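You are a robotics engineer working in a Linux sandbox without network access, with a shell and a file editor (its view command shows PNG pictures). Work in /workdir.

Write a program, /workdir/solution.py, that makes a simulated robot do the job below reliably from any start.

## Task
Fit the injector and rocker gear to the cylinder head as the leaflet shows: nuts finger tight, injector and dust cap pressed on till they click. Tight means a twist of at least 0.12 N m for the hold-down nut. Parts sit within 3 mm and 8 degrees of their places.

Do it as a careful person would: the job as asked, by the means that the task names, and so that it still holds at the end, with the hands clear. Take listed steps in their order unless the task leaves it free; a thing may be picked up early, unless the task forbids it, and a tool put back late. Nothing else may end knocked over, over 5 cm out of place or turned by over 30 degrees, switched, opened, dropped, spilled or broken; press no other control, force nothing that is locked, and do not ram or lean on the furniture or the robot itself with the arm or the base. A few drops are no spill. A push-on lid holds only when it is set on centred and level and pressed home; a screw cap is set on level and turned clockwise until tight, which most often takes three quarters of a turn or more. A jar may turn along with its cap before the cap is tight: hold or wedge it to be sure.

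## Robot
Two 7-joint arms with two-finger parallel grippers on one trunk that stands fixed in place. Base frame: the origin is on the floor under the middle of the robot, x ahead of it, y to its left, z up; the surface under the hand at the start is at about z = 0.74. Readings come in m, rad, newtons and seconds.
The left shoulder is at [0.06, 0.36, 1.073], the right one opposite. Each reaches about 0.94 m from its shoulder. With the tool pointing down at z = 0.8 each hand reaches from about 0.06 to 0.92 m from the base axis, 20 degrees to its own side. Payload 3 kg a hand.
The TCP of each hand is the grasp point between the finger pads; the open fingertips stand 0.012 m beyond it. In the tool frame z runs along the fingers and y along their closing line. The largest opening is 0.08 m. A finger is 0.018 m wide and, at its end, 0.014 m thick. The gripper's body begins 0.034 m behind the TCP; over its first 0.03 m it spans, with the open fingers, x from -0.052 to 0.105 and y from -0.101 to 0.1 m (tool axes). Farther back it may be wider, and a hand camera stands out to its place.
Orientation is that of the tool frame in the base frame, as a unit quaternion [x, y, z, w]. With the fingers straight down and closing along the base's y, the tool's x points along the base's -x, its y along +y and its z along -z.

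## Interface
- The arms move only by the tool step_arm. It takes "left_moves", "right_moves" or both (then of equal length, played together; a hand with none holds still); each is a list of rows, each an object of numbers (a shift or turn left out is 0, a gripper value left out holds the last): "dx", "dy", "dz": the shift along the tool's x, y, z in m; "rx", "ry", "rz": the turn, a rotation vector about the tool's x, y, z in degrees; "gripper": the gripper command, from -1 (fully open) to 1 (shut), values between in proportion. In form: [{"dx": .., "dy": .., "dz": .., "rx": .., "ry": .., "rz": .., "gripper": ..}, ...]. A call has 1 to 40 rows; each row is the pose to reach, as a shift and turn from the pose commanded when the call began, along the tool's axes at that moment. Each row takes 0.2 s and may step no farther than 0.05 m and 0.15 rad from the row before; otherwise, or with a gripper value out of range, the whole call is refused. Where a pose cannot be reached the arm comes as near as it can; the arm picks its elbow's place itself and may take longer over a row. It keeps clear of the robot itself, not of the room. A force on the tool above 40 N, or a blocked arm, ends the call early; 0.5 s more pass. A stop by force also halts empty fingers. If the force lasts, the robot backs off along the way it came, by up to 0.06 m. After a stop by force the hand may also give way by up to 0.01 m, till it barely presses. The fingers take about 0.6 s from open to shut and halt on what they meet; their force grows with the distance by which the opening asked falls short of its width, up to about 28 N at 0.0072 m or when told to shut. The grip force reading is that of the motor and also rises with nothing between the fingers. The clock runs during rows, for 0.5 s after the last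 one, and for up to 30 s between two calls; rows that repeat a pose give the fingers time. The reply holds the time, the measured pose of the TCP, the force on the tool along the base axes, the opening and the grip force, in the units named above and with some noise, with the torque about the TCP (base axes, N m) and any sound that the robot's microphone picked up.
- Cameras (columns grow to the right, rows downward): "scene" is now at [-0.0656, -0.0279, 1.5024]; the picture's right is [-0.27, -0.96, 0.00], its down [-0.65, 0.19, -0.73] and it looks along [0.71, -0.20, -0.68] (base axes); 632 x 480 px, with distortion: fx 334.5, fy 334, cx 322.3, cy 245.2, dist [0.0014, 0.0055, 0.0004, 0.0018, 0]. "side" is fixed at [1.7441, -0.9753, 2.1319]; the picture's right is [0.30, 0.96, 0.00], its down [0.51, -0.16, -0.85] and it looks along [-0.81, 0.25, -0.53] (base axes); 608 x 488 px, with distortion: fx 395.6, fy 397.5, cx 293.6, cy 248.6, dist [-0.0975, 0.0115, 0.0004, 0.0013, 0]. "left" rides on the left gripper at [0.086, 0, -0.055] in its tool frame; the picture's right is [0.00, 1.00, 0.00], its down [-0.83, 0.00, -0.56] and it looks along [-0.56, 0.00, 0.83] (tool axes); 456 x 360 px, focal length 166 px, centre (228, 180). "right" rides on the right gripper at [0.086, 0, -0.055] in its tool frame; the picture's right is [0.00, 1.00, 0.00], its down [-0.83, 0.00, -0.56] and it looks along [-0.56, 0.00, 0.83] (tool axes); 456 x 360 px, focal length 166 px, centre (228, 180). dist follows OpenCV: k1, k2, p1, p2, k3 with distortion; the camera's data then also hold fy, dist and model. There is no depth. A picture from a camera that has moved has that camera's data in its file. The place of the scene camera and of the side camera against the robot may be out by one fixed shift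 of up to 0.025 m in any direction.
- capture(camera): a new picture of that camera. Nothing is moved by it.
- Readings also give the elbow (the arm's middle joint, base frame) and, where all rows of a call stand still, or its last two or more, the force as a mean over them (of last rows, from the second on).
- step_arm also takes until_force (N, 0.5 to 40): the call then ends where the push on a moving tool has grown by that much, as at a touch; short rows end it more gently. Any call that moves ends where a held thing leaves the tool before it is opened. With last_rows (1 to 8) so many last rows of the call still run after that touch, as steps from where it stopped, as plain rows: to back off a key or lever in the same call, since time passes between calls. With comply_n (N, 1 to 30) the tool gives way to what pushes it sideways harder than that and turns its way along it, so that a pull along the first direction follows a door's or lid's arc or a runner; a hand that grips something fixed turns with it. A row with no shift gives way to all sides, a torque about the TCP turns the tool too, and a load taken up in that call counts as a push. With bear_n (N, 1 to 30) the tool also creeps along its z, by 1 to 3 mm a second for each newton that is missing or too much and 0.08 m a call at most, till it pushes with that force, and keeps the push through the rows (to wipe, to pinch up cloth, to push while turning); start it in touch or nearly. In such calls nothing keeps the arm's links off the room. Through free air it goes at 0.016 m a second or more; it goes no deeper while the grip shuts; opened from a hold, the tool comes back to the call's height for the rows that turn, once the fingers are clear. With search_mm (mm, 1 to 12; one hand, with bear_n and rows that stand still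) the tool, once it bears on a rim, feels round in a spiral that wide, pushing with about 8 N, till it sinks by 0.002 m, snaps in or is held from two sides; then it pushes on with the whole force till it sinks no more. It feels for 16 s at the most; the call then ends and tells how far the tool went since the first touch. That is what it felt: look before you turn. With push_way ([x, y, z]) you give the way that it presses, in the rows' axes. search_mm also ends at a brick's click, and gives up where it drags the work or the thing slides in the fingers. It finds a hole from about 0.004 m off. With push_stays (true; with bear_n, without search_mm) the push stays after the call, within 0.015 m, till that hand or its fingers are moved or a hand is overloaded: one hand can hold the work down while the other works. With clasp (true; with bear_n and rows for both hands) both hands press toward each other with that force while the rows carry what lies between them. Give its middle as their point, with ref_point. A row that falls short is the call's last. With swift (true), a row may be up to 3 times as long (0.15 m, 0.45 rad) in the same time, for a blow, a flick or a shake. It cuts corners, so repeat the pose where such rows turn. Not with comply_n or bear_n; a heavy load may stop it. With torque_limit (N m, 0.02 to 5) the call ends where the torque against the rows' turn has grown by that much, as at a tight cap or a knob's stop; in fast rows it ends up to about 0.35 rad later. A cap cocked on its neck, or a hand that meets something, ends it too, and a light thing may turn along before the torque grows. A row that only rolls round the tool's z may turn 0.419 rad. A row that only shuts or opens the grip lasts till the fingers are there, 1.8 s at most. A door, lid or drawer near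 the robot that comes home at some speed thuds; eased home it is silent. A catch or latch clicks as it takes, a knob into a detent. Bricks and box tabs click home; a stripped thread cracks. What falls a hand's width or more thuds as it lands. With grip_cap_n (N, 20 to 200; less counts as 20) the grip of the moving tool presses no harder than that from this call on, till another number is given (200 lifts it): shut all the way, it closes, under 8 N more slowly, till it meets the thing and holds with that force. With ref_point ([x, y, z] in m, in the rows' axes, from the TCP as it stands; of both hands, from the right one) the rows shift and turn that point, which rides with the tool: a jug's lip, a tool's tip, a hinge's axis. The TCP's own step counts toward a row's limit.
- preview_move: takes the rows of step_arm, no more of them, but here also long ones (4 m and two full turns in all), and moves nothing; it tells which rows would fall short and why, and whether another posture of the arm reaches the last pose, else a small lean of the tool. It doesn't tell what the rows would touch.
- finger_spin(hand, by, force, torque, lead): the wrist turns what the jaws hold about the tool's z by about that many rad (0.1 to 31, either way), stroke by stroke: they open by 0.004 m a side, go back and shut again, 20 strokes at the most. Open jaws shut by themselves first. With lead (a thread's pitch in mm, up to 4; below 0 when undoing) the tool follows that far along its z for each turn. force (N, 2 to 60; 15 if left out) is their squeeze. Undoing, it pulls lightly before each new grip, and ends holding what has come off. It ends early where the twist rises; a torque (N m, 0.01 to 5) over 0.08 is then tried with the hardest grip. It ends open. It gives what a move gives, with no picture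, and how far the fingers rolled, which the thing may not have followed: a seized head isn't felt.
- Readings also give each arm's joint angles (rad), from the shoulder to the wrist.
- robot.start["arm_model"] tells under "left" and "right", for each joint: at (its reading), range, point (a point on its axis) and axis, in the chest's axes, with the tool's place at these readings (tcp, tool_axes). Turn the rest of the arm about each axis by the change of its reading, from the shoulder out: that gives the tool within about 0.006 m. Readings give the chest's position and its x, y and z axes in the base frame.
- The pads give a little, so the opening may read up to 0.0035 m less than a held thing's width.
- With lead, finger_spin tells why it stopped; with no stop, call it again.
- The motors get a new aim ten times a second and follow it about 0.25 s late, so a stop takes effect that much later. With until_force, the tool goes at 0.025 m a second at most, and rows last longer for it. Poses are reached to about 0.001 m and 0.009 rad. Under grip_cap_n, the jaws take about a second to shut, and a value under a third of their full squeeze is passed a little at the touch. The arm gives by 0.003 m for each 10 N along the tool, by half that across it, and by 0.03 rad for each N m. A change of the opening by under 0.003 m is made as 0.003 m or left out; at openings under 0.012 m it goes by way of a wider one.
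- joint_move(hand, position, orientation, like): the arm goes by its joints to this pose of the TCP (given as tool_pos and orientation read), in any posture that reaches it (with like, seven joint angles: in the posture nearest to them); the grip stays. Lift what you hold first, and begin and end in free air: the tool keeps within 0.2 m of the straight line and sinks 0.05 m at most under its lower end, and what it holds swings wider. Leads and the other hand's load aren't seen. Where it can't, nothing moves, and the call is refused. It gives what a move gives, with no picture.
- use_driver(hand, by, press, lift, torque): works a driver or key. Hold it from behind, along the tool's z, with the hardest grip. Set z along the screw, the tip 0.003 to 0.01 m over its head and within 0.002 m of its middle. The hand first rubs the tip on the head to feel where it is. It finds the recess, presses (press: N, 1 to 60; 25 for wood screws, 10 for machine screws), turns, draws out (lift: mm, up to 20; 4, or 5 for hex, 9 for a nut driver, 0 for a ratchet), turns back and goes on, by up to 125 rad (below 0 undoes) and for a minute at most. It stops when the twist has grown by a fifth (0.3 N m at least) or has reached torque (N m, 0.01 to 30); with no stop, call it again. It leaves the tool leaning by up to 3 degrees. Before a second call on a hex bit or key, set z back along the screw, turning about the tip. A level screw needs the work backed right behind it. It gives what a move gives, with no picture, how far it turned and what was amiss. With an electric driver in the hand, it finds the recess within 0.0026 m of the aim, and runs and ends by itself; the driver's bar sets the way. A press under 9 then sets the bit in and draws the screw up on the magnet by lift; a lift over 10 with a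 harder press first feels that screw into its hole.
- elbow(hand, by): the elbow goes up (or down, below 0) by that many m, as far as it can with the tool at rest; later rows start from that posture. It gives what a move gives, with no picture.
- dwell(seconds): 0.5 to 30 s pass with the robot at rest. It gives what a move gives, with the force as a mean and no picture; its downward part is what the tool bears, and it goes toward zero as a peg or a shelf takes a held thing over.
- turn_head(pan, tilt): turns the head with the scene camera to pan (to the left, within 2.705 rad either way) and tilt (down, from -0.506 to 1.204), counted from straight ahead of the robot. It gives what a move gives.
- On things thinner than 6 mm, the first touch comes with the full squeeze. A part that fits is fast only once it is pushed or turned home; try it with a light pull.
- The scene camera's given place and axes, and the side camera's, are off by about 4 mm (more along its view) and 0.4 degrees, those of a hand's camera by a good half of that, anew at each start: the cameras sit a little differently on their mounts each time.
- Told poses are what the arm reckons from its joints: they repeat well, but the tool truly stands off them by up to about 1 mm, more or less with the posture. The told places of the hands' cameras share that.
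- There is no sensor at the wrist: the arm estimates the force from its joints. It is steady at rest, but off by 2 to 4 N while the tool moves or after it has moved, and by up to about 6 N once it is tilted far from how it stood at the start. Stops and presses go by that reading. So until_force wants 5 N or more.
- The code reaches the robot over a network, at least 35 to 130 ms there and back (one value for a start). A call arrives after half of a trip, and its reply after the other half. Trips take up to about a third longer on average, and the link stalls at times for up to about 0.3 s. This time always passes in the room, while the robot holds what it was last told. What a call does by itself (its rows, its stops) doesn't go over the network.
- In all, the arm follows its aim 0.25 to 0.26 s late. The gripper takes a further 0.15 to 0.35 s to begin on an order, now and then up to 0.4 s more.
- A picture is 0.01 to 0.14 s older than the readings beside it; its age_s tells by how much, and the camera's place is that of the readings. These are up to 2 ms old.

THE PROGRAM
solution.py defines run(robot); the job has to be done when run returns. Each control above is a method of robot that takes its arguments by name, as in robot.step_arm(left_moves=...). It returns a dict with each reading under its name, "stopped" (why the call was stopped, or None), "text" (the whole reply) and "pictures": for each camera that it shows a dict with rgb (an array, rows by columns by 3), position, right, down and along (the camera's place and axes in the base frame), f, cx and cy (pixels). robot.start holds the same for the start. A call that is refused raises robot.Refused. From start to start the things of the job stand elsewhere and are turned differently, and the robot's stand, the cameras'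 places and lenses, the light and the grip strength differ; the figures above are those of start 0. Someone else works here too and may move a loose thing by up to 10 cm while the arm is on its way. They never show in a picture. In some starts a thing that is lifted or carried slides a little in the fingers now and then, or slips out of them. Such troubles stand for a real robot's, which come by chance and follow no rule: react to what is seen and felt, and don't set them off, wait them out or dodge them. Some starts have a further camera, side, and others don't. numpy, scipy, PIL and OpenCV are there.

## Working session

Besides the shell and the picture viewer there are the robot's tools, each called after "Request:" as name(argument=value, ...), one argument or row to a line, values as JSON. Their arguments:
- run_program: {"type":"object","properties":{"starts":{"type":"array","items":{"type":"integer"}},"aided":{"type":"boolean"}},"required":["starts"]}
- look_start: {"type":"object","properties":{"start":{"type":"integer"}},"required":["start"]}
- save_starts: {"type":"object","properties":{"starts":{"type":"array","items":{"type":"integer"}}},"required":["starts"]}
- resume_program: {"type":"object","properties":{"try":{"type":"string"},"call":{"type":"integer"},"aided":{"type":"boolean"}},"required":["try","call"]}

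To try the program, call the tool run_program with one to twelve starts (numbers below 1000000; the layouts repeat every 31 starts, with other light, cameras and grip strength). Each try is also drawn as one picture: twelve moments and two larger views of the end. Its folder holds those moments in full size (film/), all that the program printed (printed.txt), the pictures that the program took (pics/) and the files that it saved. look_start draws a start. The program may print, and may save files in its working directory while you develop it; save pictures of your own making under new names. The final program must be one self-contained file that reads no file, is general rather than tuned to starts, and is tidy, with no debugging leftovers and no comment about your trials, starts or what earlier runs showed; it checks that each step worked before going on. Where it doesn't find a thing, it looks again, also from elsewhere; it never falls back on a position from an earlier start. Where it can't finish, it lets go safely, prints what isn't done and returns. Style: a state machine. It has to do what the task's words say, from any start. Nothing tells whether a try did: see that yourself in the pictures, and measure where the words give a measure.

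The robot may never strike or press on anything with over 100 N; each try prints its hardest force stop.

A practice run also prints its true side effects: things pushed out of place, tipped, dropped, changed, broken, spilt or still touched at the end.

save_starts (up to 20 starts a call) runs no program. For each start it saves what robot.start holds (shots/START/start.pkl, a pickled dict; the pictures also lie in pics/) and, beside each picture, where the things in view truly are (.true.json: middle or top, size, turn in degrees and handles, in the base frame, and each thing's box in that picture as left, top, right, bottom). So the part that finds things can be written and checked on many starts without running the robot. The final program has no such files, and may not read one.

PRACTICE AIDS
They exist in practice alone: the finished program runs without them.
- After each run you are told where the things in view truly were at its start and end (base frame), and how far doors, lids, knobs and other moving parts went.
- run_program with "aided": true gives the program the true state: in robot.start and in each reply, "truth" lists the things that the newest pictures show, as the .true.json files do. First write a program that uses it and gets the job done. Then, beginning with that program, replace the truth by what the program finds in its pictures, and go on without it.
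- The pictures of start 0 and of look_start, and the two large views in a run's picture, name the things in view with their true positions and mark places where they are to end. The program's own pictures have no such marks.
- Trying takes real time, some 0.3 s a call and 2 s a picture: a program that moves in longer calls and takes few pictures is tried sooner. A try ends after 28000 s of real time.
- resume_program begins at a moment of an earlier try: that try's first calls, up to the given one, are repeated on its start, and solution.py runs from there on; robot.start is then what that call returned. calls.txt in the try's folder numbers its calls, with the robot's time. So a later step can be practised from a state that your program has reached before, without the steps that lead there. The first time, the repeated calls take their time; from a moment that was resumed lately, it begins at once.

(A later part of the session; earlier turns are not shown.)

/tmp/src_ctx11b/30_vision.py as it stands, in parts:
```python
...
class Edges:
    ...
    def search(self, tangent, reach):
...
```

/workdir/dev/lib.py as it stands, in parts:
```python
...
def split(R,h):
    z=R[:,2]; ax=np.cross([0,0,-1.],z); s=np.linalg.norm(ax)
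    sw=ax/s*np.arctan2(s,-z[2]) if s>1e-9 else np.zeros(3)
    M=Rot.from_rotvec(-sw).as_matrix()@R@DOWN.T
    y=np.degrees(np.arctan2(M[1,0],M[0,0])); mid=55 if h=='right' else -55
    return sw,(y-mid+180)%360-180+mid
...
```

```bash
cd /workdir && cat dev/wrap.py
```

```text
# ======================= dev wrapper (not part of the final program)
import resource, pickle, time, sys, os, traceback
np.set_printoptions(precision=1, suppress=True, linewidth=200)
LOG = open('log.txt', 'w'); ALL = open('all.txt', 'w'); NCALL = [0]; NPIC = [0]; JOB = [None]; TRUTH = []; STATE = ['']; FITS = []; LASTFITS = []
def log(*a):
    print(*a, file=LOG, flush=True); print(*a, file=ALL, flush=True)
def p6(f): return f"{np.round(f[:3,3]*1000,1)}{np.round(turn_of(f)/DEG,1)}"
_call = Link.call
def call(self, control, **kw):
    try: r = _call(self, control, **kw)
    except Setback as e:
        log('  REFUSED', control, e); raise
    NCALL[0] += 1
    if control == 'capture':
        d = dict(self.readings); d['cam'] = kw['camera']; d['tag'] = STATE[0]; d.pop('arm_model', None)
        d['pictures'] = {kw['camera']: r['pictures'][kw['camera']]}
        d['step'] = JOB[0].step.name if JOB[0].bench.steps else ''
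        pickle.dump(d, open(f'snap_{NPIC[0]:03d}.pkl', 'wb')); NPIC[0] += 1
        TRUTH[:] = r.get('truth', [])
        return r
    lines = [l for l in r['text'].split('\n') if not l.startswith(('time', 'left', 'right', 'chest', 'head pan', 'truth', 'stops so far'))]
    if control == 'dwell':
        if lines: log('  dwell', lines)
        return r
    if control == 'elbow':
        print(f"    #{NCALL[0]} elbow {kw['hand']} sw={JOB[0].arms[kw['hand']=='right'].swivel()/DEG:.0f}", file=ALL); return r
    h = kw.get('hand') or ('left' if 'left_moves' in kw else 'right')
    opt = {k: v for k, v in kw.items() if not k.endswith('_moves') and k not in ('hand', 'push_way', 'lead', 'force')}
    rows = kw.get(h + '_moves', []); last = rows[-1] if rows else {}
    txt = ' | '.join(lines).replace("the force on the tool changed by as much as was asked; the commanded pose now lies on the row's line, as far along as the tool got", 'touch')
    if opt or r['stopped'] or lines or len(rows) == 1 and 'gripper' in rows[0]:
        extra = f'h={JOB[0].height()*1000:.1f}' if JOB[0].held is not None and STATE[0] in ('insert', 'press', 'tighten', 'release') else ''
        log(f"  #{NCALL[0]} t={r['time']:.0f} {control[:6]} {h[0]} n={len(rows)} {opt or ''} pos={np.array(r[h+'_tool_pos'])*1000} F={r[h+'_wrist_force']} w={r[h+'_width']*1000:.1f} g={r[h+'_grasp_force']} {extra} {txt[:400]}")
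    else:
        print(f"    #{NCALL[0]} t={r['time']:.1f} {h[0]} n={len(rows)} last={[round(last.get(k,0)*(1000 if k[0]=='d' else 1),1) for k in ('dx','dy','dz','rx','ry','rz','gripper')]} pos={np.array(r[h+'_tool_pos'])*1000} F={r[h+'_wrist_force']} w={r[h+'_width']*1000:.1f} q={r[h+'_joint angles']}", file=ALL, flush=True)
    return r
Link.call = call
_look = Arm.look
def look(self):
    v = _look(self); v.number = NPIC[0] - 1; return v
Arm.look = look
TNAME = {'injector': 'new injector', 'clamp': 'injector clamp', 'nut': 'hold-down nut', 'bridge': 'valve bridge', 'pedestal': 'rocker pedestal', 'long rocker': 'long rocker arm', 'short rocker': 'short rocker arm', 'dust cap': 'dust cap'}
def vs_truth(kind, frame):
    c = carry(frame, kind.shape.middle); T = [t for t in TRUTH if t['name'] == TNAME[kind.name]]
    if not T: return ''
    t = min(T, key=lambda t: np.linalg.norm(c - t['centre']))
    return f"err {(c - t['centre'])*1000} true tilt {t['tilt']} yaw {t['yaw']}"
def report(tag, kind, fit):
    nums = [getattr(v, 'number', -1) for v in fit.views]
    log(f"  {tag} {kind.name if kind else 'head'} v{nums[:4]} sup {fit.support:.2f} moved {p6(fit.motion)} at {fit.frame[:3,3]*1000} lean {lean_of(fit.frame)/DEG:.0f} {vs_truth(kind, fit.frame) if kind else ''}")
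    FITS.append((kind.name if kind else 'head', nums, fit.frame, [(v.tool.copy(), v.mount.copy()) for v in fit.views]))
_fit = Fit.__init__
def fit_init(self, shape, frame, views, *a, **k):
    _fit(self, shape, frame, views, *a, **k)
    caller = sys._getframe(1).f_code.co_name
    if caller in ('see_held',): LASTFITS.append(self)
    if caller in ('see_head',): report(caller, next((s.kind for s in STEPS if s.kind.shape is shape), None), self)
Fit.__init__ = fit_init
_rec, _fol = Scene.recognise, Scene.follow
def rec(self, kinds, *a):
    kind, fit = _rec(self, kinds, *a)
    if kind: report('recognise', kind, fit)
    else: log('  recognise nothing at', self.point * 1000)
    return kind, fit
def fol(self, part):
    fit = _fol(self, part); report(f'follow d={gap(fit.frame, part.frame)*1000:.1f}', part.kind, fit); return fit
Scene.recognise, Scene.follow = rec, fol
_sh = Job.see_held
def sh(self, view):
    old = self.held; n = len(LASTFITS); LASTFITS.clear(); _sh(self, view); d = inverse(old) @ self.held
    if not LASTFITS: log('  see_held skipped'); return
    self.seen = min(LASTFITS, key=lambda f: np.abs(inverse(view.tool) @ f.frame - self.held).sum())
    log(f"  see_held {self.part.kind.name} v[{view.number}] sup {self.seen.support:.2f} {'SLID' if self.seen.spread[2] > 0.0004 else ''} change {p6(d)} {vs_truth(self.part.kind, self.seen.frame)}")
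    FITS.append((self.part.kind.name, [view.number], self.seen.frame, [(view.tool.copy(), view.mount.copy())]))
Job.see_held = sh
_ss = Job.see_seated
def ss(self, views):
    fit = _ss(self, views); report(f'check cert {fit.certainty:.2f} right {self.sits_right(fit)} off {p6(inverse(fit.pivot) @ fit.frame)}', self.part.kind, fit); return fit
Job.see_seated = ss
def traced(name, f):
    def g(self, *a):
        STATE[0] = name; JOB[0] = self; pl = self.plan
        log(f"== {name} [{self.step.name if self.bench.steps else ''}] #{NCALL[0]} t={self.link.readings['time']:.0f} cpu={time.process_time():.0f} mb={resource.getrusage(0).ru_maxrss//1024} pic {NPIC[0]}" + (f" plan {pl.arm.name} cost {pl.cost:.1f} pitch {pl.grip.pitch/DEG:.0f} x {pl.grip.contact[0,3]*1000:.0f} depth {pl.grip.depth*1000} open {pl.opening*1000:.0f} seat {pl.to_seat} lean {lean_of(pl.pick@DOWN)/DEG:.0f}" if name == 'inspect' else '') + (f" held {p6(self.held)}" if name in ('insert',) else ''))
        try:
            r = f(self, *a)
            if name == 'calibrate': log('  clarity', [round(a.clarity, 2) for a in self.arms])
            return r
        except Exception as e:
            log('  EXC', repr(e) if isinstance(e, Setback) else traceback.format_exc()); raise
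        finally:
            pickle.dump(FITS, open('fits.pkl', 'wb'))
            pickle.dump(dict(head=[a.head for a in self.arms], mount=[a.mount for a in self.arms], off=[a.camera_offsets for a in self.arms],
                fixtures=[(k, self.bench.fixtures[s]) for k, s in dict(LEAFLET=LEAFLET, TUBE=TUBE, A=INJECTOR_BOARD, B=ROCKER_BOARD).items() if s in self.bench.fixtures],
                parts=[(p.kind.name, p.frame) for p in self.bench.parts], seated=[(s.name, f) for s, f in self.bench.seated]), open(f'state_{NCALL[0]:04d}.pkl', 'wb'))
    return g
for n in 'survey calibrate find_parts choose inspect pick set_down align insert press tighten release check recover finish give_up put_back push_out find_again'.split():
    if hasattr(Job, n): setattr(Job, n, traced(n, getattr(Job, n)))
```

```bash
cd /workdir && grep -n -A30 "== check \[long rocker\]" runs/035_start321/all.txt | cut -c1-260; grep -n "#55[0-5]\b" runs/035_start321/calls.txt | head; sed -n 548,556p runs/035_start321/calls.txt | cut -c1-200
```

```text
468:== check [long rocker] #547 t=1107 cpu=214 mb=239 pic 123
469-  see_head head v[123] sup 0.69 moved [ 0.3 -0.1 -0.1][ 0.   0.  -0.1] at [639.8  40.1 739.8] lean 0 
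470-  check cert 0.99 right True off [-0.7 -0.3 -0.2][ 0.6 -0.1 -0.5] long rocker v[123] sup 0.62 moved [-0.7 -0.3 -0.2][ 0.6 -0.1 -0.5] at [715.1  73.9 900.2] lean 1 
471-== choose [short rocker] #549 t=1108 cpu=214 mb=239 pic 124
472-== inspect [short rocker] #549 t=1108 cpu=218 mb=239 pic 124 plan right cost 0.8 pitch 0 x 0 depth 3.2 open 44 seat True lean 0
473-    #550 t=1114.0 r n=15 last=[-58.6, -473.6, 113.7, 0.1, -5.4, 0.4, -0.1] pos=[719.6  41.  965.1] F=[-2.3, -0.8, -0.2] w=44.0 q=[0.529, 1.37, 0.056, 0.094, -0.003, 1.749, 0.552]
474-    #551 elbow right sw=175
475-    #552 t=1118.6 r n=11 last=[-53.8, -441.3, 112.3, 0.3, -5.1, 0.4, 0] pos=[721.6  38.  964.2] F=[-2.6, -1.2, 0.3] w=44.0 q=[0.522, 1.372, 0.084, 0.096, -0.033, 1.749, 0.548]
476-  EXC Setback('the right arm did not get there (it fell short)')
477-== recover [short rocker] #552 t=1119 cpu=218 mb=239 pic 124
478-== choose [short rocker] #552 t=1119 cpu=218 mb=239 pic 124
479-== inspect [short rocker] #552 t=1119 cpu=219 mb=239 pic 124 plan right cost 2.2 pitch 0 x -25 depth 3.2 open 27 seat True lean 0
480-    #553 t=1121.7 r n=14 last=[-76.7, -438.3, 110.2, 0.2, -5.1, 0.4, 0.3] pos=[723.2  33.7 965.3] F=[-2.2, -1.7, -1.2] w=27.2 q=[0.517, 1.372, 0.084, 0.093, -0.033, 1.752, 0.543]
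481-    #554 elbow right sw=58
482-    #555 t=1125.7 r n=11 last=[-75.1, -434.0, 111.5, 0.2, -5.1, 0.4, 0] pos=[724.8  29.6 964. ] F=[-1.7, -1.6, -0.5] w=27.2 q=[0.463, 1.452, 2.117, 0.105, -2.054, 1.822, 0.574]
483-  EXC Setback('the right arm did not get there (it fell short)')
484-== recover [short rocker] #555 t=1126 cpu=220 mb=239 pic 124
485-== choose [short rocker] #555 t=1126 cpu=220 mb=239 pic 124
486-== inspect [short rocker] #555 t=1126 cpu=221 mb=239 pic 124 plan right cost 2.2 pitch 0 x 0 depth 3.2 open 44 seat True lean 0
487-    #556 t=1128.5 r n=18 last=[164.6, -581.7, -270.6, -0.1, -5.3, -0.6, 0] pos=[724.7  24.3 978.8] F=[-0.6, -1.6, 0.0] w=27.2 q=[0.459, 1.424, 2.005, 0.094, -1.943, 1.836, 0.565]
488-    #557 elbow right sw=63
489-    #558 t=1131.1 r n=15 last=[163.2, -576.4, -255.9, -0.1, -5.3, -0.6, 0] pos=[725.1  21.4 980.9] F=[-1.8, -1.8, -0.4] w=27.2 q=[0.445, 1.421, 1.96, 0.108, -1.89, 1.848, 0.569]
490-  EXC Setback('the right arm did not get there (it fell short)')
491-== recover [short rocker] #558 t=1131 cpu=221 mb=239 pic 124
492-== choose [short rocker] #558 t=1131 cpu=221 mb=239 pic 124
493-== inspect [short rocker] #558 t=1131 cpu=224 mb=239 pic 124 plan right cost 2.7 pitch 4 x 25 depth 3.2 open 27 seat True lean 4
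494-    #559 t=1134.5 r n=18 last=[165.5, -573.5, -252.4, -0.1, -5.7, -0.6, 0] pos=[724.8  13.4 997.1] F=[-0.3, -0.2, -0.7] w=27.2 q=[0.445, 1.393, 1.95, 0.093, -1.881, 1.869, 0.555]
495-    #560 elbow right sw=66
496-    #561 t=1137.2 r n=15 last=[164.8, -565.1, -236.3, -0.1, -5.7, -0.5, 0] pos=[724.8  10.6 999. ] F=[-0.9, -0.8, 0.0] w=27.2 q=[0.442, 1.393, 1.984, 0.098, -1.925, 1.881, 0.555]
497-  EXC Setback('the right arm did not get there (it fell short)')
498-== recover [short rocker] #561 t=1137 cpu=224 mb=239 pic 124
548 1108.5 s dwell
549 1108.6 s capture
550 1114.0 s step_arm
551 1117.8 s elbow
552 1118.6 s step_arm
553 1121.7 s step_arm
554 1124.9 s elbow
555 1125.7 s step_arm
556 1128.5 s step_arm
```

```bash
cd /workdir && grep -n "q=\[" runs/035_start321/all.txt | grep " r n=" | awk '{print}' | sed -E 's/last=\[[^]]*\] //; s/F=\[[^]]*\] //' | tail -90 | head -60 | cut -c1-170
```

```text
301:    #374 t=783.7 r n=1 pos=[ 507.4 -230.2  810.6] w=45.2 q=[0.051, 0.3, 0.208, 2.515, 0.024, 0.318, -1.346]
302:    #375 t=784.5 r n=1 pos=[ 506.4 -230.2  809.4] w=45.2 q=[0.052, 0.302, 0.206, 2.517, 0.023, 0.312, -1.344]
303:    #376 t=785.3 r n=1 pos=[ 506.4 -230.3  809.4] w=45.2 q=[0.054, 0.302, 0.204, 2.517, 0.024, 0.312, -1.337]
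306:    #379 t=789.9 r n=3 pos=[ 506.4 -229.7  813.1] w=33.0 q=[0.047, 0.291, 0.213, 2.517, 0.023, 0.325, -1.333]
313:    #384 t=794.9 r n=3 pos=[ 542.4 -183.7  892.7] w=41.0 q=[0.093, 0.185, 0.244, 2.367, 0.028, 0.572, -1.253]
315:    #385 t=798.1 r n=7 pos=[ 530.8 -203.4  826.9] w=80.0 q=[0.194, 0.309, 0.115, 2.409, -0.082, 0.424, -0.667]
316:    #388 t=801.0 r n=5 pos=[ 559.4 -155.1  838.8] w=80.0 q=[0.391, 0.469, 0.052, 2.026, -0.271, 0.951, -0.412]
318:    #391 t=817.4 r n=5 pos=[ 560.5 -226.5  842.5] w=80.0 q=[0.145, 0.314, 0.11, 2.335, -0.063, 0.497, -0.747]
319:    #394 t=820.3 r n=5 pos=[ 591.3 -172.   837.8] w=80.0 q=[0.361, 0.524, 0.035, 1.937, -0.278, 0.977, -0.461]
323:    #397 t=845.2 r n=20 pos=[ 567.4 -270.5  817.7] w=55.0 q=[0.033, 0.387, 0.086, 2.292, 0.679, 0.567, 0.171]
324:    #398 t=848.2 r n=12 pos=[ 553.3 -328.   805.6] w=55.0 q=[-0.176, 0.452, 0.051, 2.264, 1.082, 0.874, 0.597]
325:    #401 t=851.0 r n=4 pos=[ 557.8 -256.5  804.3] w=55.0 q=[-0.094, 0.457, 0.129, 2.269, 1.18, 0.784, 0.634]
328:    #404 t=853.1 r n=1 pos=[ 557.9 -258.1  803.2] w=55.0 q=[-0.098, 0.461, 0.131, 2.269, 1.185, 0.78, 0.609]
329:    #405 t=853.9 r n=1 pos=[ 557.8 -256.8  803.4] w=55.0 q=[-0.093, 0.456, 0.133, 2.274, 1.192, 0.766, 0.614]
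330:    #406 t=854.6 r n=1 pos=[ 556.9 -257.6  803.4] w=55.0 q=[-0.094, 0.456, 0.133, 2.276, 1.192, 0.766, 0.613]
333:    #409 t=859.7 r n=3 pos=[ 556.9 -257.9  798. ] w=42.8 q=[-0.099, 0.469, 0.134, 2.271, 1.197, 0.768, 0.6]
336:    #412 t=865.7 r n=20 pos=[ 481.1 -178.1  825.8] w=42.8 q=[-0.143, 0.346, 0.351, 2.41, 1.002, 0.78, -1.161]
337:    #413 t=869.5 r n=16 pos=[ 424.5 -118.3  832.9] w=42.8 q=[-0.168, 0.333, 0.518, 2.456, 0.923, 0.813, -2.548]
341:    #418 t=875.9 r n=5 pos=[ 424.  -118.3  878.6] w=50.8 q=[-0.185, 0.192, 0.532, 2.478, 0.918, 0.918, -2.484]
343:    #419 t=880.1 r n=13 pos=[417.4 -72.4 860.2] w=80.0 q=[0.279, 0.152, 0.38, 2.539, -0.131, 0.463, -0.799]
344:    #422 t=883.0 r n=5 pos=[ 417.7 -132.6  843.6] w=80.0 q=[-0.082, 0.14, 0.661, 2.674, 0.894, 0.267, -1.862]
346:    #425 t=896.0 r n=5 pos=[417.5 -72.5 890.4] w=80.0 q=[0.103, 0.072, 0.565, 2.536, -0.08, 0.548, -0.838]
347:    #428 t=898.8 r n=5 pos=[ 418.3 -132.9  873.4] w=80.0 q=[0.005, 0.016, 0.567, 2.69, 0.866, 0.372, -1.805]
351:    #431 t=931.6 r n=18 pos=[ 360.6 -520.3 1140.1] w=80.0 q=[-0.826, -0.724, 0.265, 2.527, 0.185, 1.326, -0.67]
416:    #496 t=1043.4 r n=20 pos=[ 691.2 -205.7  929.8] w=46.8 q=[-0.305, 0.562, 0.581, 1.761, -0.155, 0.949, -1.902]
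417:    #497 t=1045.2 r n=6 pos=[ 767.3 -132.9  872.9] w=46.8 q=[-0.129, 0.967, 0.593, 1.255, -0.311, 1.084, -2.304]
419:    #501 t=1049.0 r n=4 pos=[ 806.9 -143.7  816. ] w=46.8 q=[0.108, 1.154, 0.25, 0.918, -0.024, 1.14, -2.48]
422:    #504 t=1051.4 r n=1 pos=[ 806.9 -143.9  815.9] w=46.8 q=[0.105, 1.141, 0.248, 0.944, -0.026, 1.117, -2.48]
423:    #505 t=1052.2 r n=1 pos=[ 807.5 -143.9  816.1] w=46.8 q=[0.106, 1.145, 0.248, 0.934, -0.026, 1.122, -2.48]
426:    #508 t=1058.4 r n=3 pos=[ 810.4 -138.   798.5] w=33.2 q=[0.122, 1.215, 0.25, 0.852, -0.035, 1.136, -2.475]
429:    #511 t=1065.4 r n=20 pos=[734.4  34.9 975.9] w=33.2 q=[0.55, 0.984, -0.079, 0.782, 0.129, 1.417, -0.017]
430:    #512 t=1067.4 r n=6 pos=[716.9  73.8 975. ] w=33.2 q=[0.614, 1.136, -0.133, 0.508, 0.152, 1.555, 0.546]
433:    #515 t=1070.4 r n=1 pos=[714.6  72.8 966.5] w=33.2 q=[0.55, 1.173, 0.082, 0.459, -0.026, 1.581, 0.59]
434:    #516 t=1071.2 r n=1 pos=[714.5  72.9 966.4] w=33.2 q=[0.55, 1.173, 0.08, 0.459, -0.024, 1.581, 0.59]
435:    #517 t=1072.1 r n=1 pos=[714.1  72.1 966.5] w=33.2 q=[0.548, 1.122, 0.072, 0.552, -0.016, 1.541, 0.588]
436:    #518 t=1072.9 r n=1 pos=[714.1  72.1 966.6] w=33.2 q=[0.548, 1.122, 0.072, 0.55, -0.016, 1.541, 0.588]
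439:    #521 t=1075.3 r n=1 pos=[714.1  72.1 966.5] w=33.2 q=[0.548, 1.122, 0.072, 0.55, -0.016, 1.541, 0.588]
440:    #522 t=1076.1 r n=1 pos=[714.5  72.4 966.9] w=33.2 q=[0.55, 1.148, 0.075, 0.501, -0.017, 1.564, 0.588]
441:    #523 t=1076.9 r n=1 pos=[713.5  71.6 965.5] w=33.2 q=[0.548, 1.152, 0.075, 0.497, -0.014, 1.571, 0.595]
442:    #524 t=1077.6 r n=1 pos=[713.9  71.4 966.9] w=33.2 q=[0.552, 1.162, 0.072, 0.476, -0.021, 1.581, 0.59]
443:    #525 t=1078.4 r n=1 pos=[713.8  71.6 967. ] w=33.2 q=[0.552, 1.162, 0.072, 0.476, -0.021, 1.581, 0.59]
444:    #526 t=1079.8 r n=1 pos=[714.8  72.6 965.9] w=33.2 q=[0.546, 1.157, 0.082, 0.49, -0.023, 1.566, 0.599]
447:    #529 t=1082.0 r n=1 pos=[714.8  72.7 965.6] w=33.2 q=[0.546, 1.159, 0.082, 0.487, -0.023, 1.567, 0.597]
448:    #530 t=1084.2 r n=1 pos=[714.4  73.  967.7] w=33.2 q=[0.548, 1.168, 0.084, 0.468, -0.026, 1.578, 0.59]
449:    #531 t=1085.0 r n=1 pos=[714.5  73.  967.7] w=33.2 q=[0.548, 1.168, 0.084, 0.468, -0.026, 1.578, 0.59]
450:    #532 t=1085.9 r n=1 pos=[714.2  72.2 967.7] w=33.2 q=[0.55, 1.166, 0.08, 0.469, -0.03, 1.581, 0.592]
451:    #533 t=1086.7 r n=1 pos=[714.2  72.2 967.7] w=33.2 q=[0.55, 1.166, 0.08, 0.469, -0.03, 1.581, 0.592]
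454:    #536 t=1091.2 r n=1 pos=[714.   73.4 965.9] w=33.2 q=[0.539, 1.183, 0.126, 0.442, -0.065, 1.59, 0.604]
455:    #537 t=1092.0 r n=1 pos=[714.6  72.6 966.1] w=33.2 q=[0.538, 1.178, 0.124, 0.452, -0.065, 1.585, 0.604]
456:    #538 t=1092.8 r n=1 pos=[714.6  72.7 966. ] w=33.2 q=[0.538, 1.178, 0.124, 0.452, -0.065, 1.585, 0.604]
457:    #539 t=1093.5 r n=1 pos=[714.2  72.1 966.2] w=33.2 q=[0.538, 1.182, 0.126, 0.445, -0.065, 1.592, 0.602]
458:    #540 t=1094.3 r n=1 pos=[714.   72.1 966.2] w=33.2 q=[0.538, 1.182, 0.126, 0.445, -0.065, 1.592, 0.602]
459:    #541 t=1095.1 r n=1 pos=[713.8  72.2 966.1] w=33.2 q=[0.539, 1.196, 0.126, 0.419, -0.066, 1.604, 0.602]
467:    #547 t=1107.4 r n=3 pos=[714.4  73.  964.5] w=39.2 q=[0.557, 1.199, 0.059, 0.415, -0.002, 1.599, 0.59]
473:    #550 t=1114.0 r n=15 pos=[719.6  41.  965.1] w=44.0 q=[0.529, 1.37, 0.056, 0.094, -0.003, 1.749, 0.552]
475:    #552 t=1118.6 r n=11 pos=[721.6  38.  964.2] w=44.0 q=[0.522, 1.372, 0.084, 0.096, -0.033, 1.749, 0.548]
480:    #553 t=1121.7 r n=14 pos=[723.2  33.7 965.3] w=27.2 q=[0.517, 1.372, 0.084, 0.093, -0.033, 1.752, 0.543]
482:    #555 t=1125.7 r n=11 pos=[724.8  29.6 964. ] w=27.2 q=[0.463, 1.452, 2.117, 0.105, -2.054, 1.822, 0.574]
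487:    #556 t=1128.5 r n=18 pos=[724.7  24.3 978.8] w=27.2 q=[0.459, 1.424, 2.005, 0.094, -1.943, 1.836, 0.565]
489:    #558 t=1131.1 r n=15 pos=[725.1  21.4 980.9] w=27.2 q=[0.445, 1.421, 1.96, 0.108, -1.89, 1.848, 0.569]
```

```bash
cd /workdir && grep -A40 -m1 "== choose \[long rocker\]" runs/035_start321/log.txt | grep -v dwell | cut -c1-230
```

```text
== choose [long rocker] #494 t=1024 cpu=204 mb=239 pic 116
== inspect [long rocker] #494 t=1024 cpu=212 mb=239 pic 116 plan right cost 6.8 pitch 0 x 0 depth 1.2 open 47 seat True lean 12
  follow d=0.5 long rocker v[116, 117] sup 0.47 moved [ 0.  -0.   0.8][-0.4 -0.3 -0. ] at [ 807.8 -135.8  748.8] lean 9 
== pick [long rocker] #503 t=1050 cpu=213 mb=239 pic 118
  #506 t=1055 step_a r n=10 {'until_force': 12} pos=[ 810.2 -139.   768.8] F=[-1.6, -1.2, 1.9] w=46.8 g=0.1  
  #507 t=1056 step_a r n=1  pos=[ 810.4 -138.7  769.7] F=[-1.3, -0.1, 4.0] w=34.2 g=25.7  
  see_held long rocker v[118] sup 0.52 SLID change [ 0.2  1.  -2.3][ 0.3 -3.3  0.2] 
== align [long rocker] #510 t=1059 cpu=213 mb=239 pic 119
  see_held long rocker v[119] sup 0.56  change [0.8 0.2 0.2][-0.  -1.9  0.2] 
  see_head head v[119] sup 0.70 moved [ 0.  -0.1 -0.2][ 0.  0. -0.] at [639.5  40.2 739.7] lean 0 
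  see_held long rocker v[120] sup 0.56  change [0. 0. 0.][-0. -0.  0.] 
  see_head head v[120] sup 0.71 moved [ 0.4 -0.2 -0.2][ 0.   0.  -0.1] at [639.9  40.1 739.7] lean 0 
  see_held long rocker v[121] sup 0.56  change [ 0.  0. -0.][-0. -0. -0.] 
  see_head head v[121] sup 0.70 moved [ 0.5 -0.  -0.1][ 0.  0. -0.] at [640.   40.2 739.8] lean 0 
  see_held long rocker v[122] sup 0.56  change [ 0. -0. -0.][ 0. -0. -0.] 
  see_head head v[122] sup 0.68 moved [ 0.5 -0.  -0.1][ 0.   0.  -0.1] at [640.   40.2 739.8] lean 0 
== insert [long rocker] #541 t=1095 cpu=214 mb=239 pic 123 held [-1.3  0.3 22.6][  0.7 174.6  -0.2]
  #542 t=1097 step_a r n=10 {'until_force': 9} pos=[715.1  73.4 950.2] F=[2.6, 2.6, -2.7] w=33.2 g=22.8 h=27.3 stopped in row 6 (right hand): touch
  #543 t=1098 step_a r n=6 {'until_force': 9} pos=[715.2  73.5 948.9] F=[3.6, 3.4, -3.4] w=33.2 g=22.1 h=26.0 stopped in row 3 (right hand): touch
  #544 t=1103 step_a r n=3 {'bear_n': 10, 'search_mm': 3} pos=[715.9  73.9 942.4] F=[-1.2, 1.4, -0.5] w=33.2 g=22.8 h=19.5 the right tool went since the first touch: [0.0008, 0.0004, -0.0066] | stopped in row 3 (right hand): it sa
  #545 t=1104 step_a r n=5 {'until_force': 9} pos=[715.9  73.5 923.1] F=[0.6, -1.1, 2.5] w=33.0 g=22.7 h=0.2 
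== release [long rocker] #545 t=1104 cpu=214 mb=239 pic 123
  #546 t=1106 step_a r n=1  pos=[715.9  73.5 923.3] F=[-0.4, -1.6, 1.0] w=39.2 g=0.1  
== check [long rocker] #547 t=1107 cpu=214 mb=239 pic 123
  see_head head v[123] sup 0.69 moved [ 0.3 -0.1 -0.1][ 0.   0.  -0.1] at [639.8  40.1 739.8] lean 0 
  check cert 0.99 right True off [-0.7 -0.3 -0.2][ 0.6 -0.1 -0.5] long rocker v[123] sup 0.62 moved [-0.7 -0.3 -0.2][ 0.6 -0.1 -0.5] at [715.1  73.9 900.2] lean 1 
== choose [short rocker] #549 t=1108 cpu=214 mb=239 pic 124
== inspect [short rocker] #549 t=1108 cpu=218 mb=239 pic 124 plan right cost 0.8 pitch 0 x 0 depth 3.2 open 44 seat True lean 0
  EXC Setback('the right arm did not get there (it fell short)')
== recover [short rocker] #552 t=1119 cpu=218 mb=239 pic 124
== choose [short rocker] #552 t=1119 cpu=218 mb=239 pic 124
== inspect [short rocker] #552 t=1119 cpu=219 mb=239 pic 124 plan right cost 2.2 pitch 0 x -25 depth 3.2 open 27 seat True lean 0
  EXC Setback('the right arm did not get there (it fell short)')
== recover [short rocker] #555 t=1126 cpu=220 mb=239 pic 124
== choose [short rocker] #555 t=1126 cpu=220 mb=239 pic 124
== inspect [short rocker] #555 t=1126 cpu=221 mb=239 pic 124 plan right cost 2.2 pitch 0 x 0 depth 3.2 open 44 seat True lean 0
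  EXC Setback('the right arm did not get there (it fell short)')
== recover [short rocker] #558 t=1131 cpu=221 mb=239 pic 124
== choose [short rocker] #558 t=1131 cpu=221 mb=239 pic 124
== inspect [short rocker] #558 t=1131 cpu=224 mb=239 pic 124 plan right cost 2.7 pitch 4 x 25 depth 3.2 open 27 seat True lean 4
  EXC Setback('the right arm did not get there (it fell short)')
```

```bash
cd /workdir && cat > /tmp/minq4.py <<'E'
import re,glob,sys
for f in sorted(glob.glob('/workdir/runs/03[0-9]_start*/all.txt')):
    m=9;where='';st=''
    for l in open(f):
        if l.startswith('=='): st=l.split('#')[0]
        q=re.search(r'q=\[([^\]]*)\]',l)
        if q:
            v=[float(x) for x in q.group(1).split(',')]
            if v[3]<m: m=v[3];where=st+l.split()[0]
    if m<0.8: print(f.split('/')[-2],m,where)
E
python3 /tmp/minq4.py
```

```text
030_start223 0.747 == find_parts [injector] #113
030_start226 0.761 == find_parts [right bridge] #445
031_start224 0.757 == inspect [left bridge] #341
031_start229 0.74 == calibrate [injector] #67
031_start230 0.742 == calibrate [injector] #66
031_start231 0.74 == inspect [right bridge] #340
031_start232 0.785 == find_parts [clamp nut] #388
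031_start234 0.723 == calibrate [injector] #51
032_start224 0.768 == align [left rocker nut] #912
032_start229 0.745 == calibrate [injector] #67
032_start230 0.749 == calibrate [injector] #66
032_start235 0.724 == align [pedestal] #712
032_start237 0.752 == calibrate [injector] #61
032_start240 0.737 == inspect [long rocker] #443
033_start302 0.696 == calibrate [injector] #55
033_start303 0.74 == calibrate [injector] #55
033_start304 0.789 == inspect [long rocker] #373
033_start306 0.785 == align [right rocker nut] #664
033_start307 0.798 == calibrate [injector] #65
033_start308 0.775 == align [left rocker nut] #835
033_start310 0.798 == calibrate [injector] #51
033_start311 0.796 == calibrate [injector] #66
033_start312 0.745 == calibrate [injector] #65
034_start337 0.724 == inspect [right bridge] #400
034_start405 0.763 == inspect [right bridge] #392
035_start313 0.782 == inspect [clamp] #229
035_start314 0.74 == calibrate [injector] #51
035_start316 0.777 == find_parts [injector] #150
035_start319 0.768 == align [left rocker nut] #475
035_start320 0.796 == inspect [clamp] #267
035_start321 0.091 == inspect [short rocker] #567
035_start322 0.698 == calibrate [injector] #56
035_start323 0.723 == calibrate [injector] #56
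035_start324 0.719 == inspect [right bridge] #345
```

```bash
cd /workdir && grep -B8 -A8 -m1 "fell short" runs/035_start315/all.txt | cut -c1-240; echo; grep -l "fell short" runs/03*_start*/log.txt
```

```text
    #250 t=523.2 r n=16 last=[71.8, -0.1, 0.0, -0.0, -36.2, -61.1, -1.0] pos=[ 274.8 -547.4  903.2] F=[-1.0, -0.2, 1.5] w=80.1 q=[-0.361, -0.389, -0.525, 2.904, 0.059, 0.84, -2.44]
  recognise pedestal v[72, 73] sup 0.39 moved [-3.9  0.  -3. ][-0.8  0.1  4.7] at [ 214.4 -516.6  777.9] lean 105 
    #253 t=538.8 r n=19 last=[-11.6, -27.7, 58.9, 0.0, 31.3, 91.5, -1.0] pos=[ 302.5 -515.5  852. ] F=[-1.1, -0.1, 0.6] w=80.1 q=[-0.536, -0.127, 0.026, 2.868, -0.241, 0.723, -0.304]
    #256 t=544.7 r n=19 last=[71.5, -51.1, 0.9, -0.0, -31.3, -91.5, -1.0] pos=[ 234.7 -567.6  875.6] F=[0.2, -0.5, 1.2] w=80.1 q=[-0.445, -0.316, -0.585, 2.932, 0.03, 0.775, -2.578]
  recognise pedestal v[74, 75] sup 0.28 moved [-0.2 -0.9  1.5][-0.1 -0.7  0.2] at [ 229.6 -504.1  792.8] lean 90 
    #259 t=558.6 r n=14 last=[-449.7, -39.8, 176.6, 0.0, 20.0, -0.0, -1.0] pos=[ 243.9 -475.9  874.2] F=[-0.4, -0.2, -0.2] w=80.1 q=[-1.758, -1.717, 1.491, 3.033, 1.48, 2.014, -3.225]
    #260 elbow right sw=94
    #261 t=560.4 r n=9 last=[-372.6, -30.7, 121.1, 0.2, 16.6, -0.1, 0] pos=[ 244.9 -474.8  875.2] F=[-1.9, -0.6, 0.9] w=80.1 q=[-1.751, -1.721, 1.487, 3.033, 1.478, 2.018, -3.218]
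  EXC Setback('the right arm did not get there (it fell short)')
== recover [injector] #261 t=560 cpu=165 mb=221 pic 76
== choose [injector] #261 t=560 cpu=165 mb=221 pic 76
== inspect [injector] #261 t=560 cpu=186 mb=230 pic 76 plan left cost 0.0 pitch 0 x 0 depth 3.2 open 31 seat True lean 0
    #262 t=585.4 r n=17 last=[-32.2, -114.0, -267.2, 13.1, 12.8, 89.2, 0] pos=[ 360.6 -520.  1140.3] F=[-0.7, -2.7, 0.8] w=80.1 q=[-1.979, -1.449, 0.834, 2.426, 0.902, 1.927, -1.438]
    #263 elbow right sw=14
    #264 t=591.9 l n=14 last=[-364.6, -259.8, 154.1, 0.1, -0.1, 44.9, 0.2] pos=[725.2 259.4 985.7] F=[0.3, 0.3, 1.3] w=31.5 q=[-0.187, 0.487, 0.398, 1.655, -0.211, 1.042, -0.503]
    #267 t=595.4 l n=4 last=[50.0, -0.0, 50.0, 0.0, 0.0, 0.0, 0.2] pos=[690.2 295.1 936.1] F=[-0.2, 0.9, 1.6] w=31.5 q=[-0.246, 0.433, 0.38, 1.873, -0.204, 0.873, -0.546]
  follow d=1.2 injector v[76, 77] sup 0.57 moved [ 0.5 -0.9 -0.4][-0.1  0.1  0. ] at [689.8 294.2 751.4] lean 0 

runs/031_start229/log.txt
runs/035_start315/log.txt
runs/035_start321/log.txt
```

```bash
cd /workdir && grep -n -e "^== " -e "dust cap" -e EXC runs/035_start316/log.txt | head -60 | cut -c1-200
```

```text
1:== survey [injector] #0 t=0 cpu=1 mb=104 pic 0
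2:== calibrate [injector] #33 t=44 cpu=8 mb=189 pic 10
4:== find_parts [injector] #68 t=112 cpu=28 mb=220 pic 20
16:  recognise dust cap v[38, 39] sup 0.72 moved [-0.   0.  -0.2][ 0.  0. -2.] at [842.6 -76.  739.8] lean 0 
20:== survey [injector] #156 t=293 cpu=74 mb=220 pic 46
21:== find_parts [injector] #190 t=344 cpu=81 mb=220 pic 56
23:== choose [injector] #196 t=359 cpu=90 mb=220 pic 58
24:== inspect [injector] #196 t=359 cpu=186 mb=328 pic 58 plan left cost 0.5 pitch 0 x 0 depth 3.2 open 31 seat True lean 0
26:== pick [injector] #204 t=402 cpu=187 mb=328 pic 60
30:== push_out [injector] #210 t=410 cpu=187 mb=328 pic 61
32:  recognise dust cap v[61] sup 0.69 moved [ 0.   0.3 -0. ][-0.   0.  -0.2] at [842.4 -76.1 740. ] lean 0 
36:  recognise dust cap v[62] sup 0.66 moved [-0.1  0.  -0. ][-0.  -0.  -0.2] at [821.8 -90.6 740. ] lean 0 
38:  recognise dust cap v[63] sup 0.65 moved [-0.1  0.2 -0. ][-0.  -0.  -0.2] at [822.  -90.9 740. ] lean 0 
42:  recognise dust cap v[64] sup 0.65 moved [-0.   0.2 -0. ][-0.   0.  -0.2] at [ 810.  -115.4  740. ] lean 0 
43:== push_out [injector] #230 t=466 cpu=216 mb=328 pic 65
70:== push_out [injector] #277 t=542 cpu=232 mb=328 pic 74
71:== push_out [injector] #277 t=542 cpu=241 mb=328 pic 74
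72:== align [injector] #277 t=542 cpu=245 mb=328 pic 74
77:== insert [injector] #284 t=564 cpu=246 mb=328 pic 76 held [  1.7   0.  133.5][  -0.  -179.2   -0. ]
79:== press [injector] #285 t=568 cpu=246 mb=328 pic 76
81:== release [injector] #286 t=572 cpu=246 mb=328 pic 76
83:== check [injector] #289 t=576 cpu=246 mb=328 pic 76
86:== choose [clamp] #291 t=578 cpu=246 mb=328 pic 77
87:== inspect [clamp] #291 t=578 cpu=249 mb=328 pic 77 plan left cost 1.7 pitch 0 x -35 depth 3.2 open 29 seat True lean 0
89:== pick [clamp] #297 t=587 cpu=249 mb=328 pic 79
93:== align [clamp] #304 t=594 cpu=250 mb=328 pic 80
98:== insert [clamp] #315 t=606 cpu=250 mb=328 pic 82 held [34.8  0.2 15.5][179.8  -0.2   0.3]
100:== release [clamp] #316 t=609 cpu=250 mb=328 pic 82
102:== check [clamp] #318 t=612 cpu=250 mb=328 pic 82
105:== choose [clamp nut] #320 t=613 cpu=250 mb=328 pic 83
106:== inspect [clamp nut] #320 t=613 cpu=253 mb=328 pic 83 plan right cost 1.0 pitch 0 x 0 depth 3.2 open 27 seat True lean 0
108:== pick [clamp nut] #329 t=633 cpu=253 mb=328 pic 85
112:== align [clamp nut] #336 t=640 cpu=253 mb=328 pic 86
117:== insert [clamp nut] #347 t=651 cpu=254 mb=328 pic 88 held [-0.2  0.2 16. ][ -0.5 178.3   0.2]
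119:== tighten [clamp nut] #348 t=652 cpu=254 mb=328 pic 88
125:== release [clamp nut] #358 t=884 cpu=254 mb=328 pic 88
127:== check [clamp nut] #360 t=886 cpu=254 mb=328 pic 88
130:== choose [left bridge] #362 t=887 cpu=254 mb=328 pic 89
131:== inspect [left bridge] #362 t=887 cpu=257 mb=328 pic 89 plan right cost 1.6 pitch -4 x -10 depth 3.2 open 27 seat True lean 4
133:== pick [left bridge] #368 t=897 cpu=257 mb=328 pic 91
137:== align [left bridge] #376 t=906 cpu=257 mb=328 pic 92
142:== insert [left bridge] #385 t=916 cpu=258 mb=328 pic 94 held [-9.9  0.7 16. ][  -1.3 -176.5   -0.1]
144:== release [left bridge] #386 t=917 cpu=258 mb=328 pic 94
146:== check [left bridge] #388 t=920 cpu=258 mb=328 pic 94
151:== choose [right bridge] #398 t=934 cpu=259 mb=328 pic 97
152:== inspect [right bridge] #398 t=934 cpu=266 mb=328 pic 97 plan right cost 12.0 pitch -4 x -10 depth -1.0 open 29 seat False lean 11
154:== pick [right bridge] #405 t=951 cpu=266 mb=328 pic 99
158:== set_down [right bridge] #413 t=959 cpu=267 mb=328 pic 100
162:== find_again [right bridge] #419 t=968 cpu=267 mb=328 pic 101
164:== choose [right bridge] #425 t=974 cpu=272 mb=328 pic 103
165:== inspect [right bridge] #425 t=974 cpu=274 mb=328 pic 103 plan right cost 1.5 pitch 4 x 10 depth 3.2 open 27 seat True lean 4
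167:== pick [right bridge] #431 t=986 cpu=274 mb=328 pic 105
171:== align [right bridge] #439 t=994 cpu=275 mb=328 pic 106
176:== insert [right bridge] #447 t=1004 cpu=275 mb=328 pic 108 held [ 9.5  0.4 16.8][  0.4 175.1   0.3]
179:== release [right bridge] #449 t=1006 cpu=275 mb=328 pic 108
181:== check [right bridge] #451 t=1010 cpu=275 mb=328 pic 108
186:== choose [pedestal] #460 t=1023 cpu=277 mb=328 pic 111
187:== inspect [pedestal] #460 t=1023 cpu=279 mb=328 pic 111 plan right cost 0.9 pitch 0 x 0 depth 3.2 open 45 seat True lean 0
189:== pick [pedestal] #466 t=1034 cpu=280 mb=328 pic 113
193:== align [pedestal] #473 t=1042 cpu=280 mb=328 pic 114
```

```bash
cd /workdir && sed -n 4,72p runs/035_start316/log.txt | cut -c1-200; grep -A60 -m1 "== choose \[dust cap\]" runs/035_start316/log.txt | cut -c1-180 | head -50
```

```text
== find_parts [injector] #68 t=112 cpu=28 mb=220 pic 20
  follow d=1.7 injector v[0, 1, 2, 3] sup 0.63 moved [ 1.6 -1.2 -0.7][0.1 0.3 0. ] at [689.1 195.3 751.1] lean 0 
  recognise nothing at [ 504.9 -374.7  761.4]
  recognise pedestal v[22, 23] sup 0.30 moved [0.2 0.2 0.2][ 0.   0.  -0.8] at [ 433.9 -368.6  740.2] lean 0 
  recognise nothing at [602.4  77.8 761.4]
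  recognise nothing at [ 529.9 -354.7  761.4]
  recognise clamp v[28, 29] sup 0.71 moved [-2.  -0.1 -0.2][ 0.  0. -0.] at [595.8 118.8 747.6] lean 0 
  recognise long rocker v[30, 31] sup 0.71 moved [-0.   0.1 -0.2][-0.2 -0.7 -0. ] at [ 685.  -338.2  748.4] lean 5 
  recognise short rocker v[32, 33] sup 0.55 moved [-0.  -0.1 -0.3][ 0. -0.  0.] at [ 496.3 -267.9  739.7] lean 0 
  recognise bridge v[34, 35] sup 0.55 moved [-0.7  1.5 -0.5][-0.  -0.   0.6] at [ 597.7 -541.5  739.5] lean 0 
  recognise bridge v[36, 37] sup 0.69 moved [ 1.8 -0.7  0.1][ 0.  -0.  -0.4] at [ 882.5 -473.8  740.1] lean 0 
  #134 t=256 step_a r n=1  pos=[839.7 -71.2 873. ] F=[-0.9, -0.6, -1.3] w=79.9 g=0.0  
  recognise dust cap v[38, 39] sup 0.72 moved [-0.   0.  -0.2][ 0.  0. -2.] at [842.6 -76.  739.8] lean 0 
  recognise nut v[40, 41] sup 0.65 moved [-0.1  0.2 -0.5][ 0.  -0.  -1.3] at [500.6 173.  739.5] lean 0 
  recognise nut v[42, 43] sup 0.63 moved [-0.5  0.6  0. ][ 0.  -0.  -2.8] at [646.8  47.  747.8] lean 0 
  recognise nut v[44, 45] sup 0.58 moved [ 0.6 -0.1  0. ][-0.   0.   3.3] at [792.6 -75.7 740. ] lean 0 
== survey [injector] #156 t=293 cpu=74 mb=220 pic 46
== find_parts [injector] #190 t=344 cpu=81 mb=220 pic 56
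  recognise pedestal v[56, 57] sup 0.56 moved [-0.4 -0.2 -0.1][ 0. -0.  0.] at [ 410.9 -388.7  739.9] lean 0 
== choose [injector] #196 t=359 cpu=90 mb=220 pic 58
== inspect [injector] #196 t=359 cpu=186 mb=328 pic 58 plan left cost 0.5 pitch 0 x 0 depth 3.2 open 31 seat True lean 0
  follow d=1.9 injector v[58, 59] sup 0.62 moved [ 1.4 -1.2 -1. ][ 0.   0.3 -0. ] at [688.9 195.1 750.7] lean 0 
== pick [injector] #204 t=402 cpu=187 mb=328 pic 60
  #206 t=405 step_a l n=11 {'until_force': 12} pos=[689.1 194.9 884.3] F=[1.2, 1.0, 0.8] w=31.4 g=0.1  
  #207 t=407 step_a l n=1  pos=[689.3 195.1 884.6] F=[2.2, 1.6, 0.9] w=19.7 g=31.2  
  see_held injector v[60] sup 0.50  change [ 0.3 -0.4  0.3][ 0.  -0.1 -0. ] 
== push_out [injector] #210 t=410 cpu=187 mb=328 pic 61
  see_held injector v[61] sup 0.55  change [-1.4  0.   0. ][0.  0.6 0. ] 
  recognise dust cap v[61] sup 0.69 moved [ 0.   0.3 -0. ][-0.   0.  -0.2] at [842.4 -76.1 740. ] lean 0 
  #216 t=445 step_a l n=6 {'until_force': 9} pos=[831.2 -12.1 860.7] F=[0.6, 3.0, -0.4] w=19.7 g=31.1  
  #217 t=447 step_a l n=9 {'until_force': 9} pos=[791.1 -23.  859.9] F=[0.4, 0.6, -3.1] w=19.7 g=31.1  
  see_held injector v[62] sup 0.54  change [1.3 0.1 0.1][ 0.1 -0.6  0.1] 
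  recognise dust cap v[62] sup 0.66 moved [-0.1  0.  -0. ][-0.  -0.  -0.2] at [821.8 -90.6 740. ] lean 0 
  see_held injector v[63] sup 0.53  change [-0.6  0.3  0. ][0.2 0.3 0.2] 
  recognise dust cap v[63] sup 0.65 moved [-0.1  0.2 -0. ][-0.  -0.  -0.2] at [822.  -90.9 740. ] lean 0 
  #226 t=460 step_a l n=6 {'until_force': 9} pos=[802.4 -14.7 860.5] F=[0.0, 2.0, -2.1] w=19.7 g=31.3  
  #227 t=463 step_a l n=9 {'until_force': 9} pos=[778.3 -47.1 860.2] F=[0.6, 0.6, -1.0] w=19.7 g=31.1  
  see_held injector v[64] sup 0.52  change [-0.5 -0.1 -0. ][-0.1  0.2 -0.1] 
  recognise dust cap v[64] sup 0.65 moved [-0.   0.2 -0. ][-0.   0.  -0.2] at [ 810.  -115.4  740. ] lean 0 
== push_out [injector] #230 t=466 cpu=216 mb=328 pic 65
  see_held injector v[65] sup 0.51  change [-1.2 -0.4 -0.3][-0.3  0.5 -0.4] 
  recognise nut v[65] sup 0.62 moved [ 0.  -0.2  0. ][-0.   0.  -2.9] at [792.6 -75.9 740. ] lean 0 
  #238 t=488 step_a l n=6 {'until_force': 9} pos=[775.6 -59.1 869.8] F=[-0.1, 0.3, -1.0] w=19.7 g=30.8  
  #239 t=491 step_a l n=9 {'until_force': 9} pos=[765.  -19.7 869.7] F=[1.6, 1.2, -2.3] w=19.7 g=31.1  
  see_held injector v[66] sup 0.51  change [-0.9  0.  -0. ][0.  0.4 0.1] 
  recognise nut v[66] sup 0.50 moved [ 0.1 -0.   0. ][ 0. -0. -0.] at [783.5 -45.9 740. ] lean 0 
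  see_held injector v[67] sup 0.54  change [1.  0.1 0.2][ 0.  -0.5  0.1] 
  recognise nut v[67] sup 0.53 moved [-0. -0.  0.][ 0.   0.  -0.2] at [783.5 -46.  740. ] lean 0 
  #250 t=504 step_a l n=6 {'until_force': 9} pos=[770.7 -49.8 876.7] F=[2.2, 0.4, -3.5] w=19.7 g=31.8  
  #251 t=506 step_a l n=9 {'until_force': 9} pos=[772.6  -8.6 876.1] F=[1.5, -1.1, -3.1] w=19.7 g=30.6  
  see_held injector v[68] sup 0.52  change [-0.1 -0.   0.1][0. 0. 0.] 
  recognise nut v[68] sup 0.58 moved [0.1 0.  0. ][ 0.  -0.  -2.9] at [782.5 -16.7 740. ] lean 0 
  see_held injector v[69] sup 0.55  change [0.8 0.1 0.1][ 0.  -0.4  0.1] 
  recognise nut v[69] sup 0.59 moved [-0.  0.  0.][ 0.  -0.  -0.5] at [782.3 -16.9 740. ] lean 0 
  #260 t=518 step_a l n=6 {'until_force': 9} pos=[769.  -21.3 876.1] F=[0.7, -0.5, -2.3] w=19.7 g=31.1  
  #261 t=520 step_a l n=9 {'until_force': 9} pos=[772.2  20.  875.8] F=[0.2, 1.0, -3.6] w=19.7 g=31.0  
  see_held injector v[70] sup 0.55  change [-0. -0.  0.][ 0. -0.  0.] 
  recognise nut v[70] sup 0.52 moved [ 0. -0.  0.][ 0.  -0.  -0.7] at [784.5  13.  740. ] lean 0 
  see_held injector v[71] sup 0.56  change [ 0.2 -0.2 -0. ][-0.1 -0.1 -0.1] 
  recognise nut v[71] sup 0.55 moved [-0.  0.  0.][ 0.  -0.  -1.4] at [784.7  13.  740. ] lean 0 
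  #270 t=532 step_a l n=6 {'until_force': 9} pos=[786.1  12.2 875.9] F=[1.4, -1.9, -1.1] w=19.7 g=31.4  
  #271 t=534 step_a l n=9 {'until_force': 9} pos=[750.8  32.9 876.1] F=[2.0, -0.4, -3.2] w=19.7 g=31.3  
  see_held injector v[72] sup 0.56  change [ 0.  -0.1  0. ][-0. -0. -0.] 
  recognise nut v[72] sup 0.49 moved [ 0.2  0.  -0. ][-0.   0.  -8.3] at [759.3  28.5 740. ] lean 0 
  see_held injector v[73] sup 0.52  change [-0.2  0.2 -0. ][ 0.1  0.1 -0.1] 
  recognise nut v[73] sup 0.44 moved [ 0.1 -0.   0. ][-0.  -0.   1.1] at [759.   28.6 740. ] lean 0 
== push_out [injector] #277 t=542 cpu=232 mb=328 pic 74
== push_out [injector] #277 t=542 cpu=241 mb=328 pic 74
== align [injector] #277 t=542 cpu=245 mb=328 pic 74
== choose [dust cap] #655 t=1631 cpu=311 mb=328 pic 147
  EXC Setback('no dust cap can be gripped where it lies')
== recover [dust cap] #655 t=1631 cpu=322 mb=328 pic 147
== choose [dust cap] #655 t=1631 cpu=322 mb=328 pic 147
== survey [dust cap] #655 t=1631 cpu=322 mb=328 pic 147
== find_parts [dust cap] #687 t=1687 cpu=324 mb=328 pic 157
  recognise dust cap v[157, 158] sup 0.72 moved [ 0.  -0.  -0.1][ 0.   0.  -0.1] at [ 810.3 -115.7  739.9] lean 0 
== choose [dust cap] #693 t=1699 cpu=327 mb=328 pic 159
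  EXC Setback('no dust cap can be gripped where it lies')
== recover [dust cap] #693 t=1699 cpu=337 mb=328 pic 159
== choose [dust cap] #693 t=1699 cpu=337 mb=328 pic 159
== survey [dust cap] #693 t=1699 cpu=337 mb=328 pic 159
== find_parts [dust cap] #726 t=1758 cpu=338 mb=328 pic 169
  recognise dust cap v[169, 170] sup 0.67 moved [-0.  -0.  -0.1][0.  0.  0.3] at [ 810.3 -115.7  739.9] lean 0 
== choose [dust cap] #732 t=1769 cpu=341 mb=328 pic 171
  EXC Setback('no dust cap can be gripped where it lies')
== recover [dust cap] #732 t=1769 cpu=351 mb=328 pic 171
== choose [dust cap] #732 t=1769 cpu=351 mb=328 pic 171
== survey [dust cap] #732 t=1769 cpu=351 mb=328 pic 171
== find_parts [dust cap] #764 t=1828 cpu=353 mb=328 pic 181
  recognise dust cap v[181, 182] sup 0.78 moved [-0.  -0.  -0.1][ 0.   0.  -0.3] at [ 810.5 -115.5  739.9] lean 0 
== choose [dust cap] #770 t=1839 cpu=356 mb=328 pic 183
  EXC Setback('no dust cap can be gripped where it lies')
== give_up [dust cap] #770 t=1839 cpu=366 mb=328 pic 183
== finish [dust cap] #770 t=1839 cpu=366 mb=328 pic 183
```

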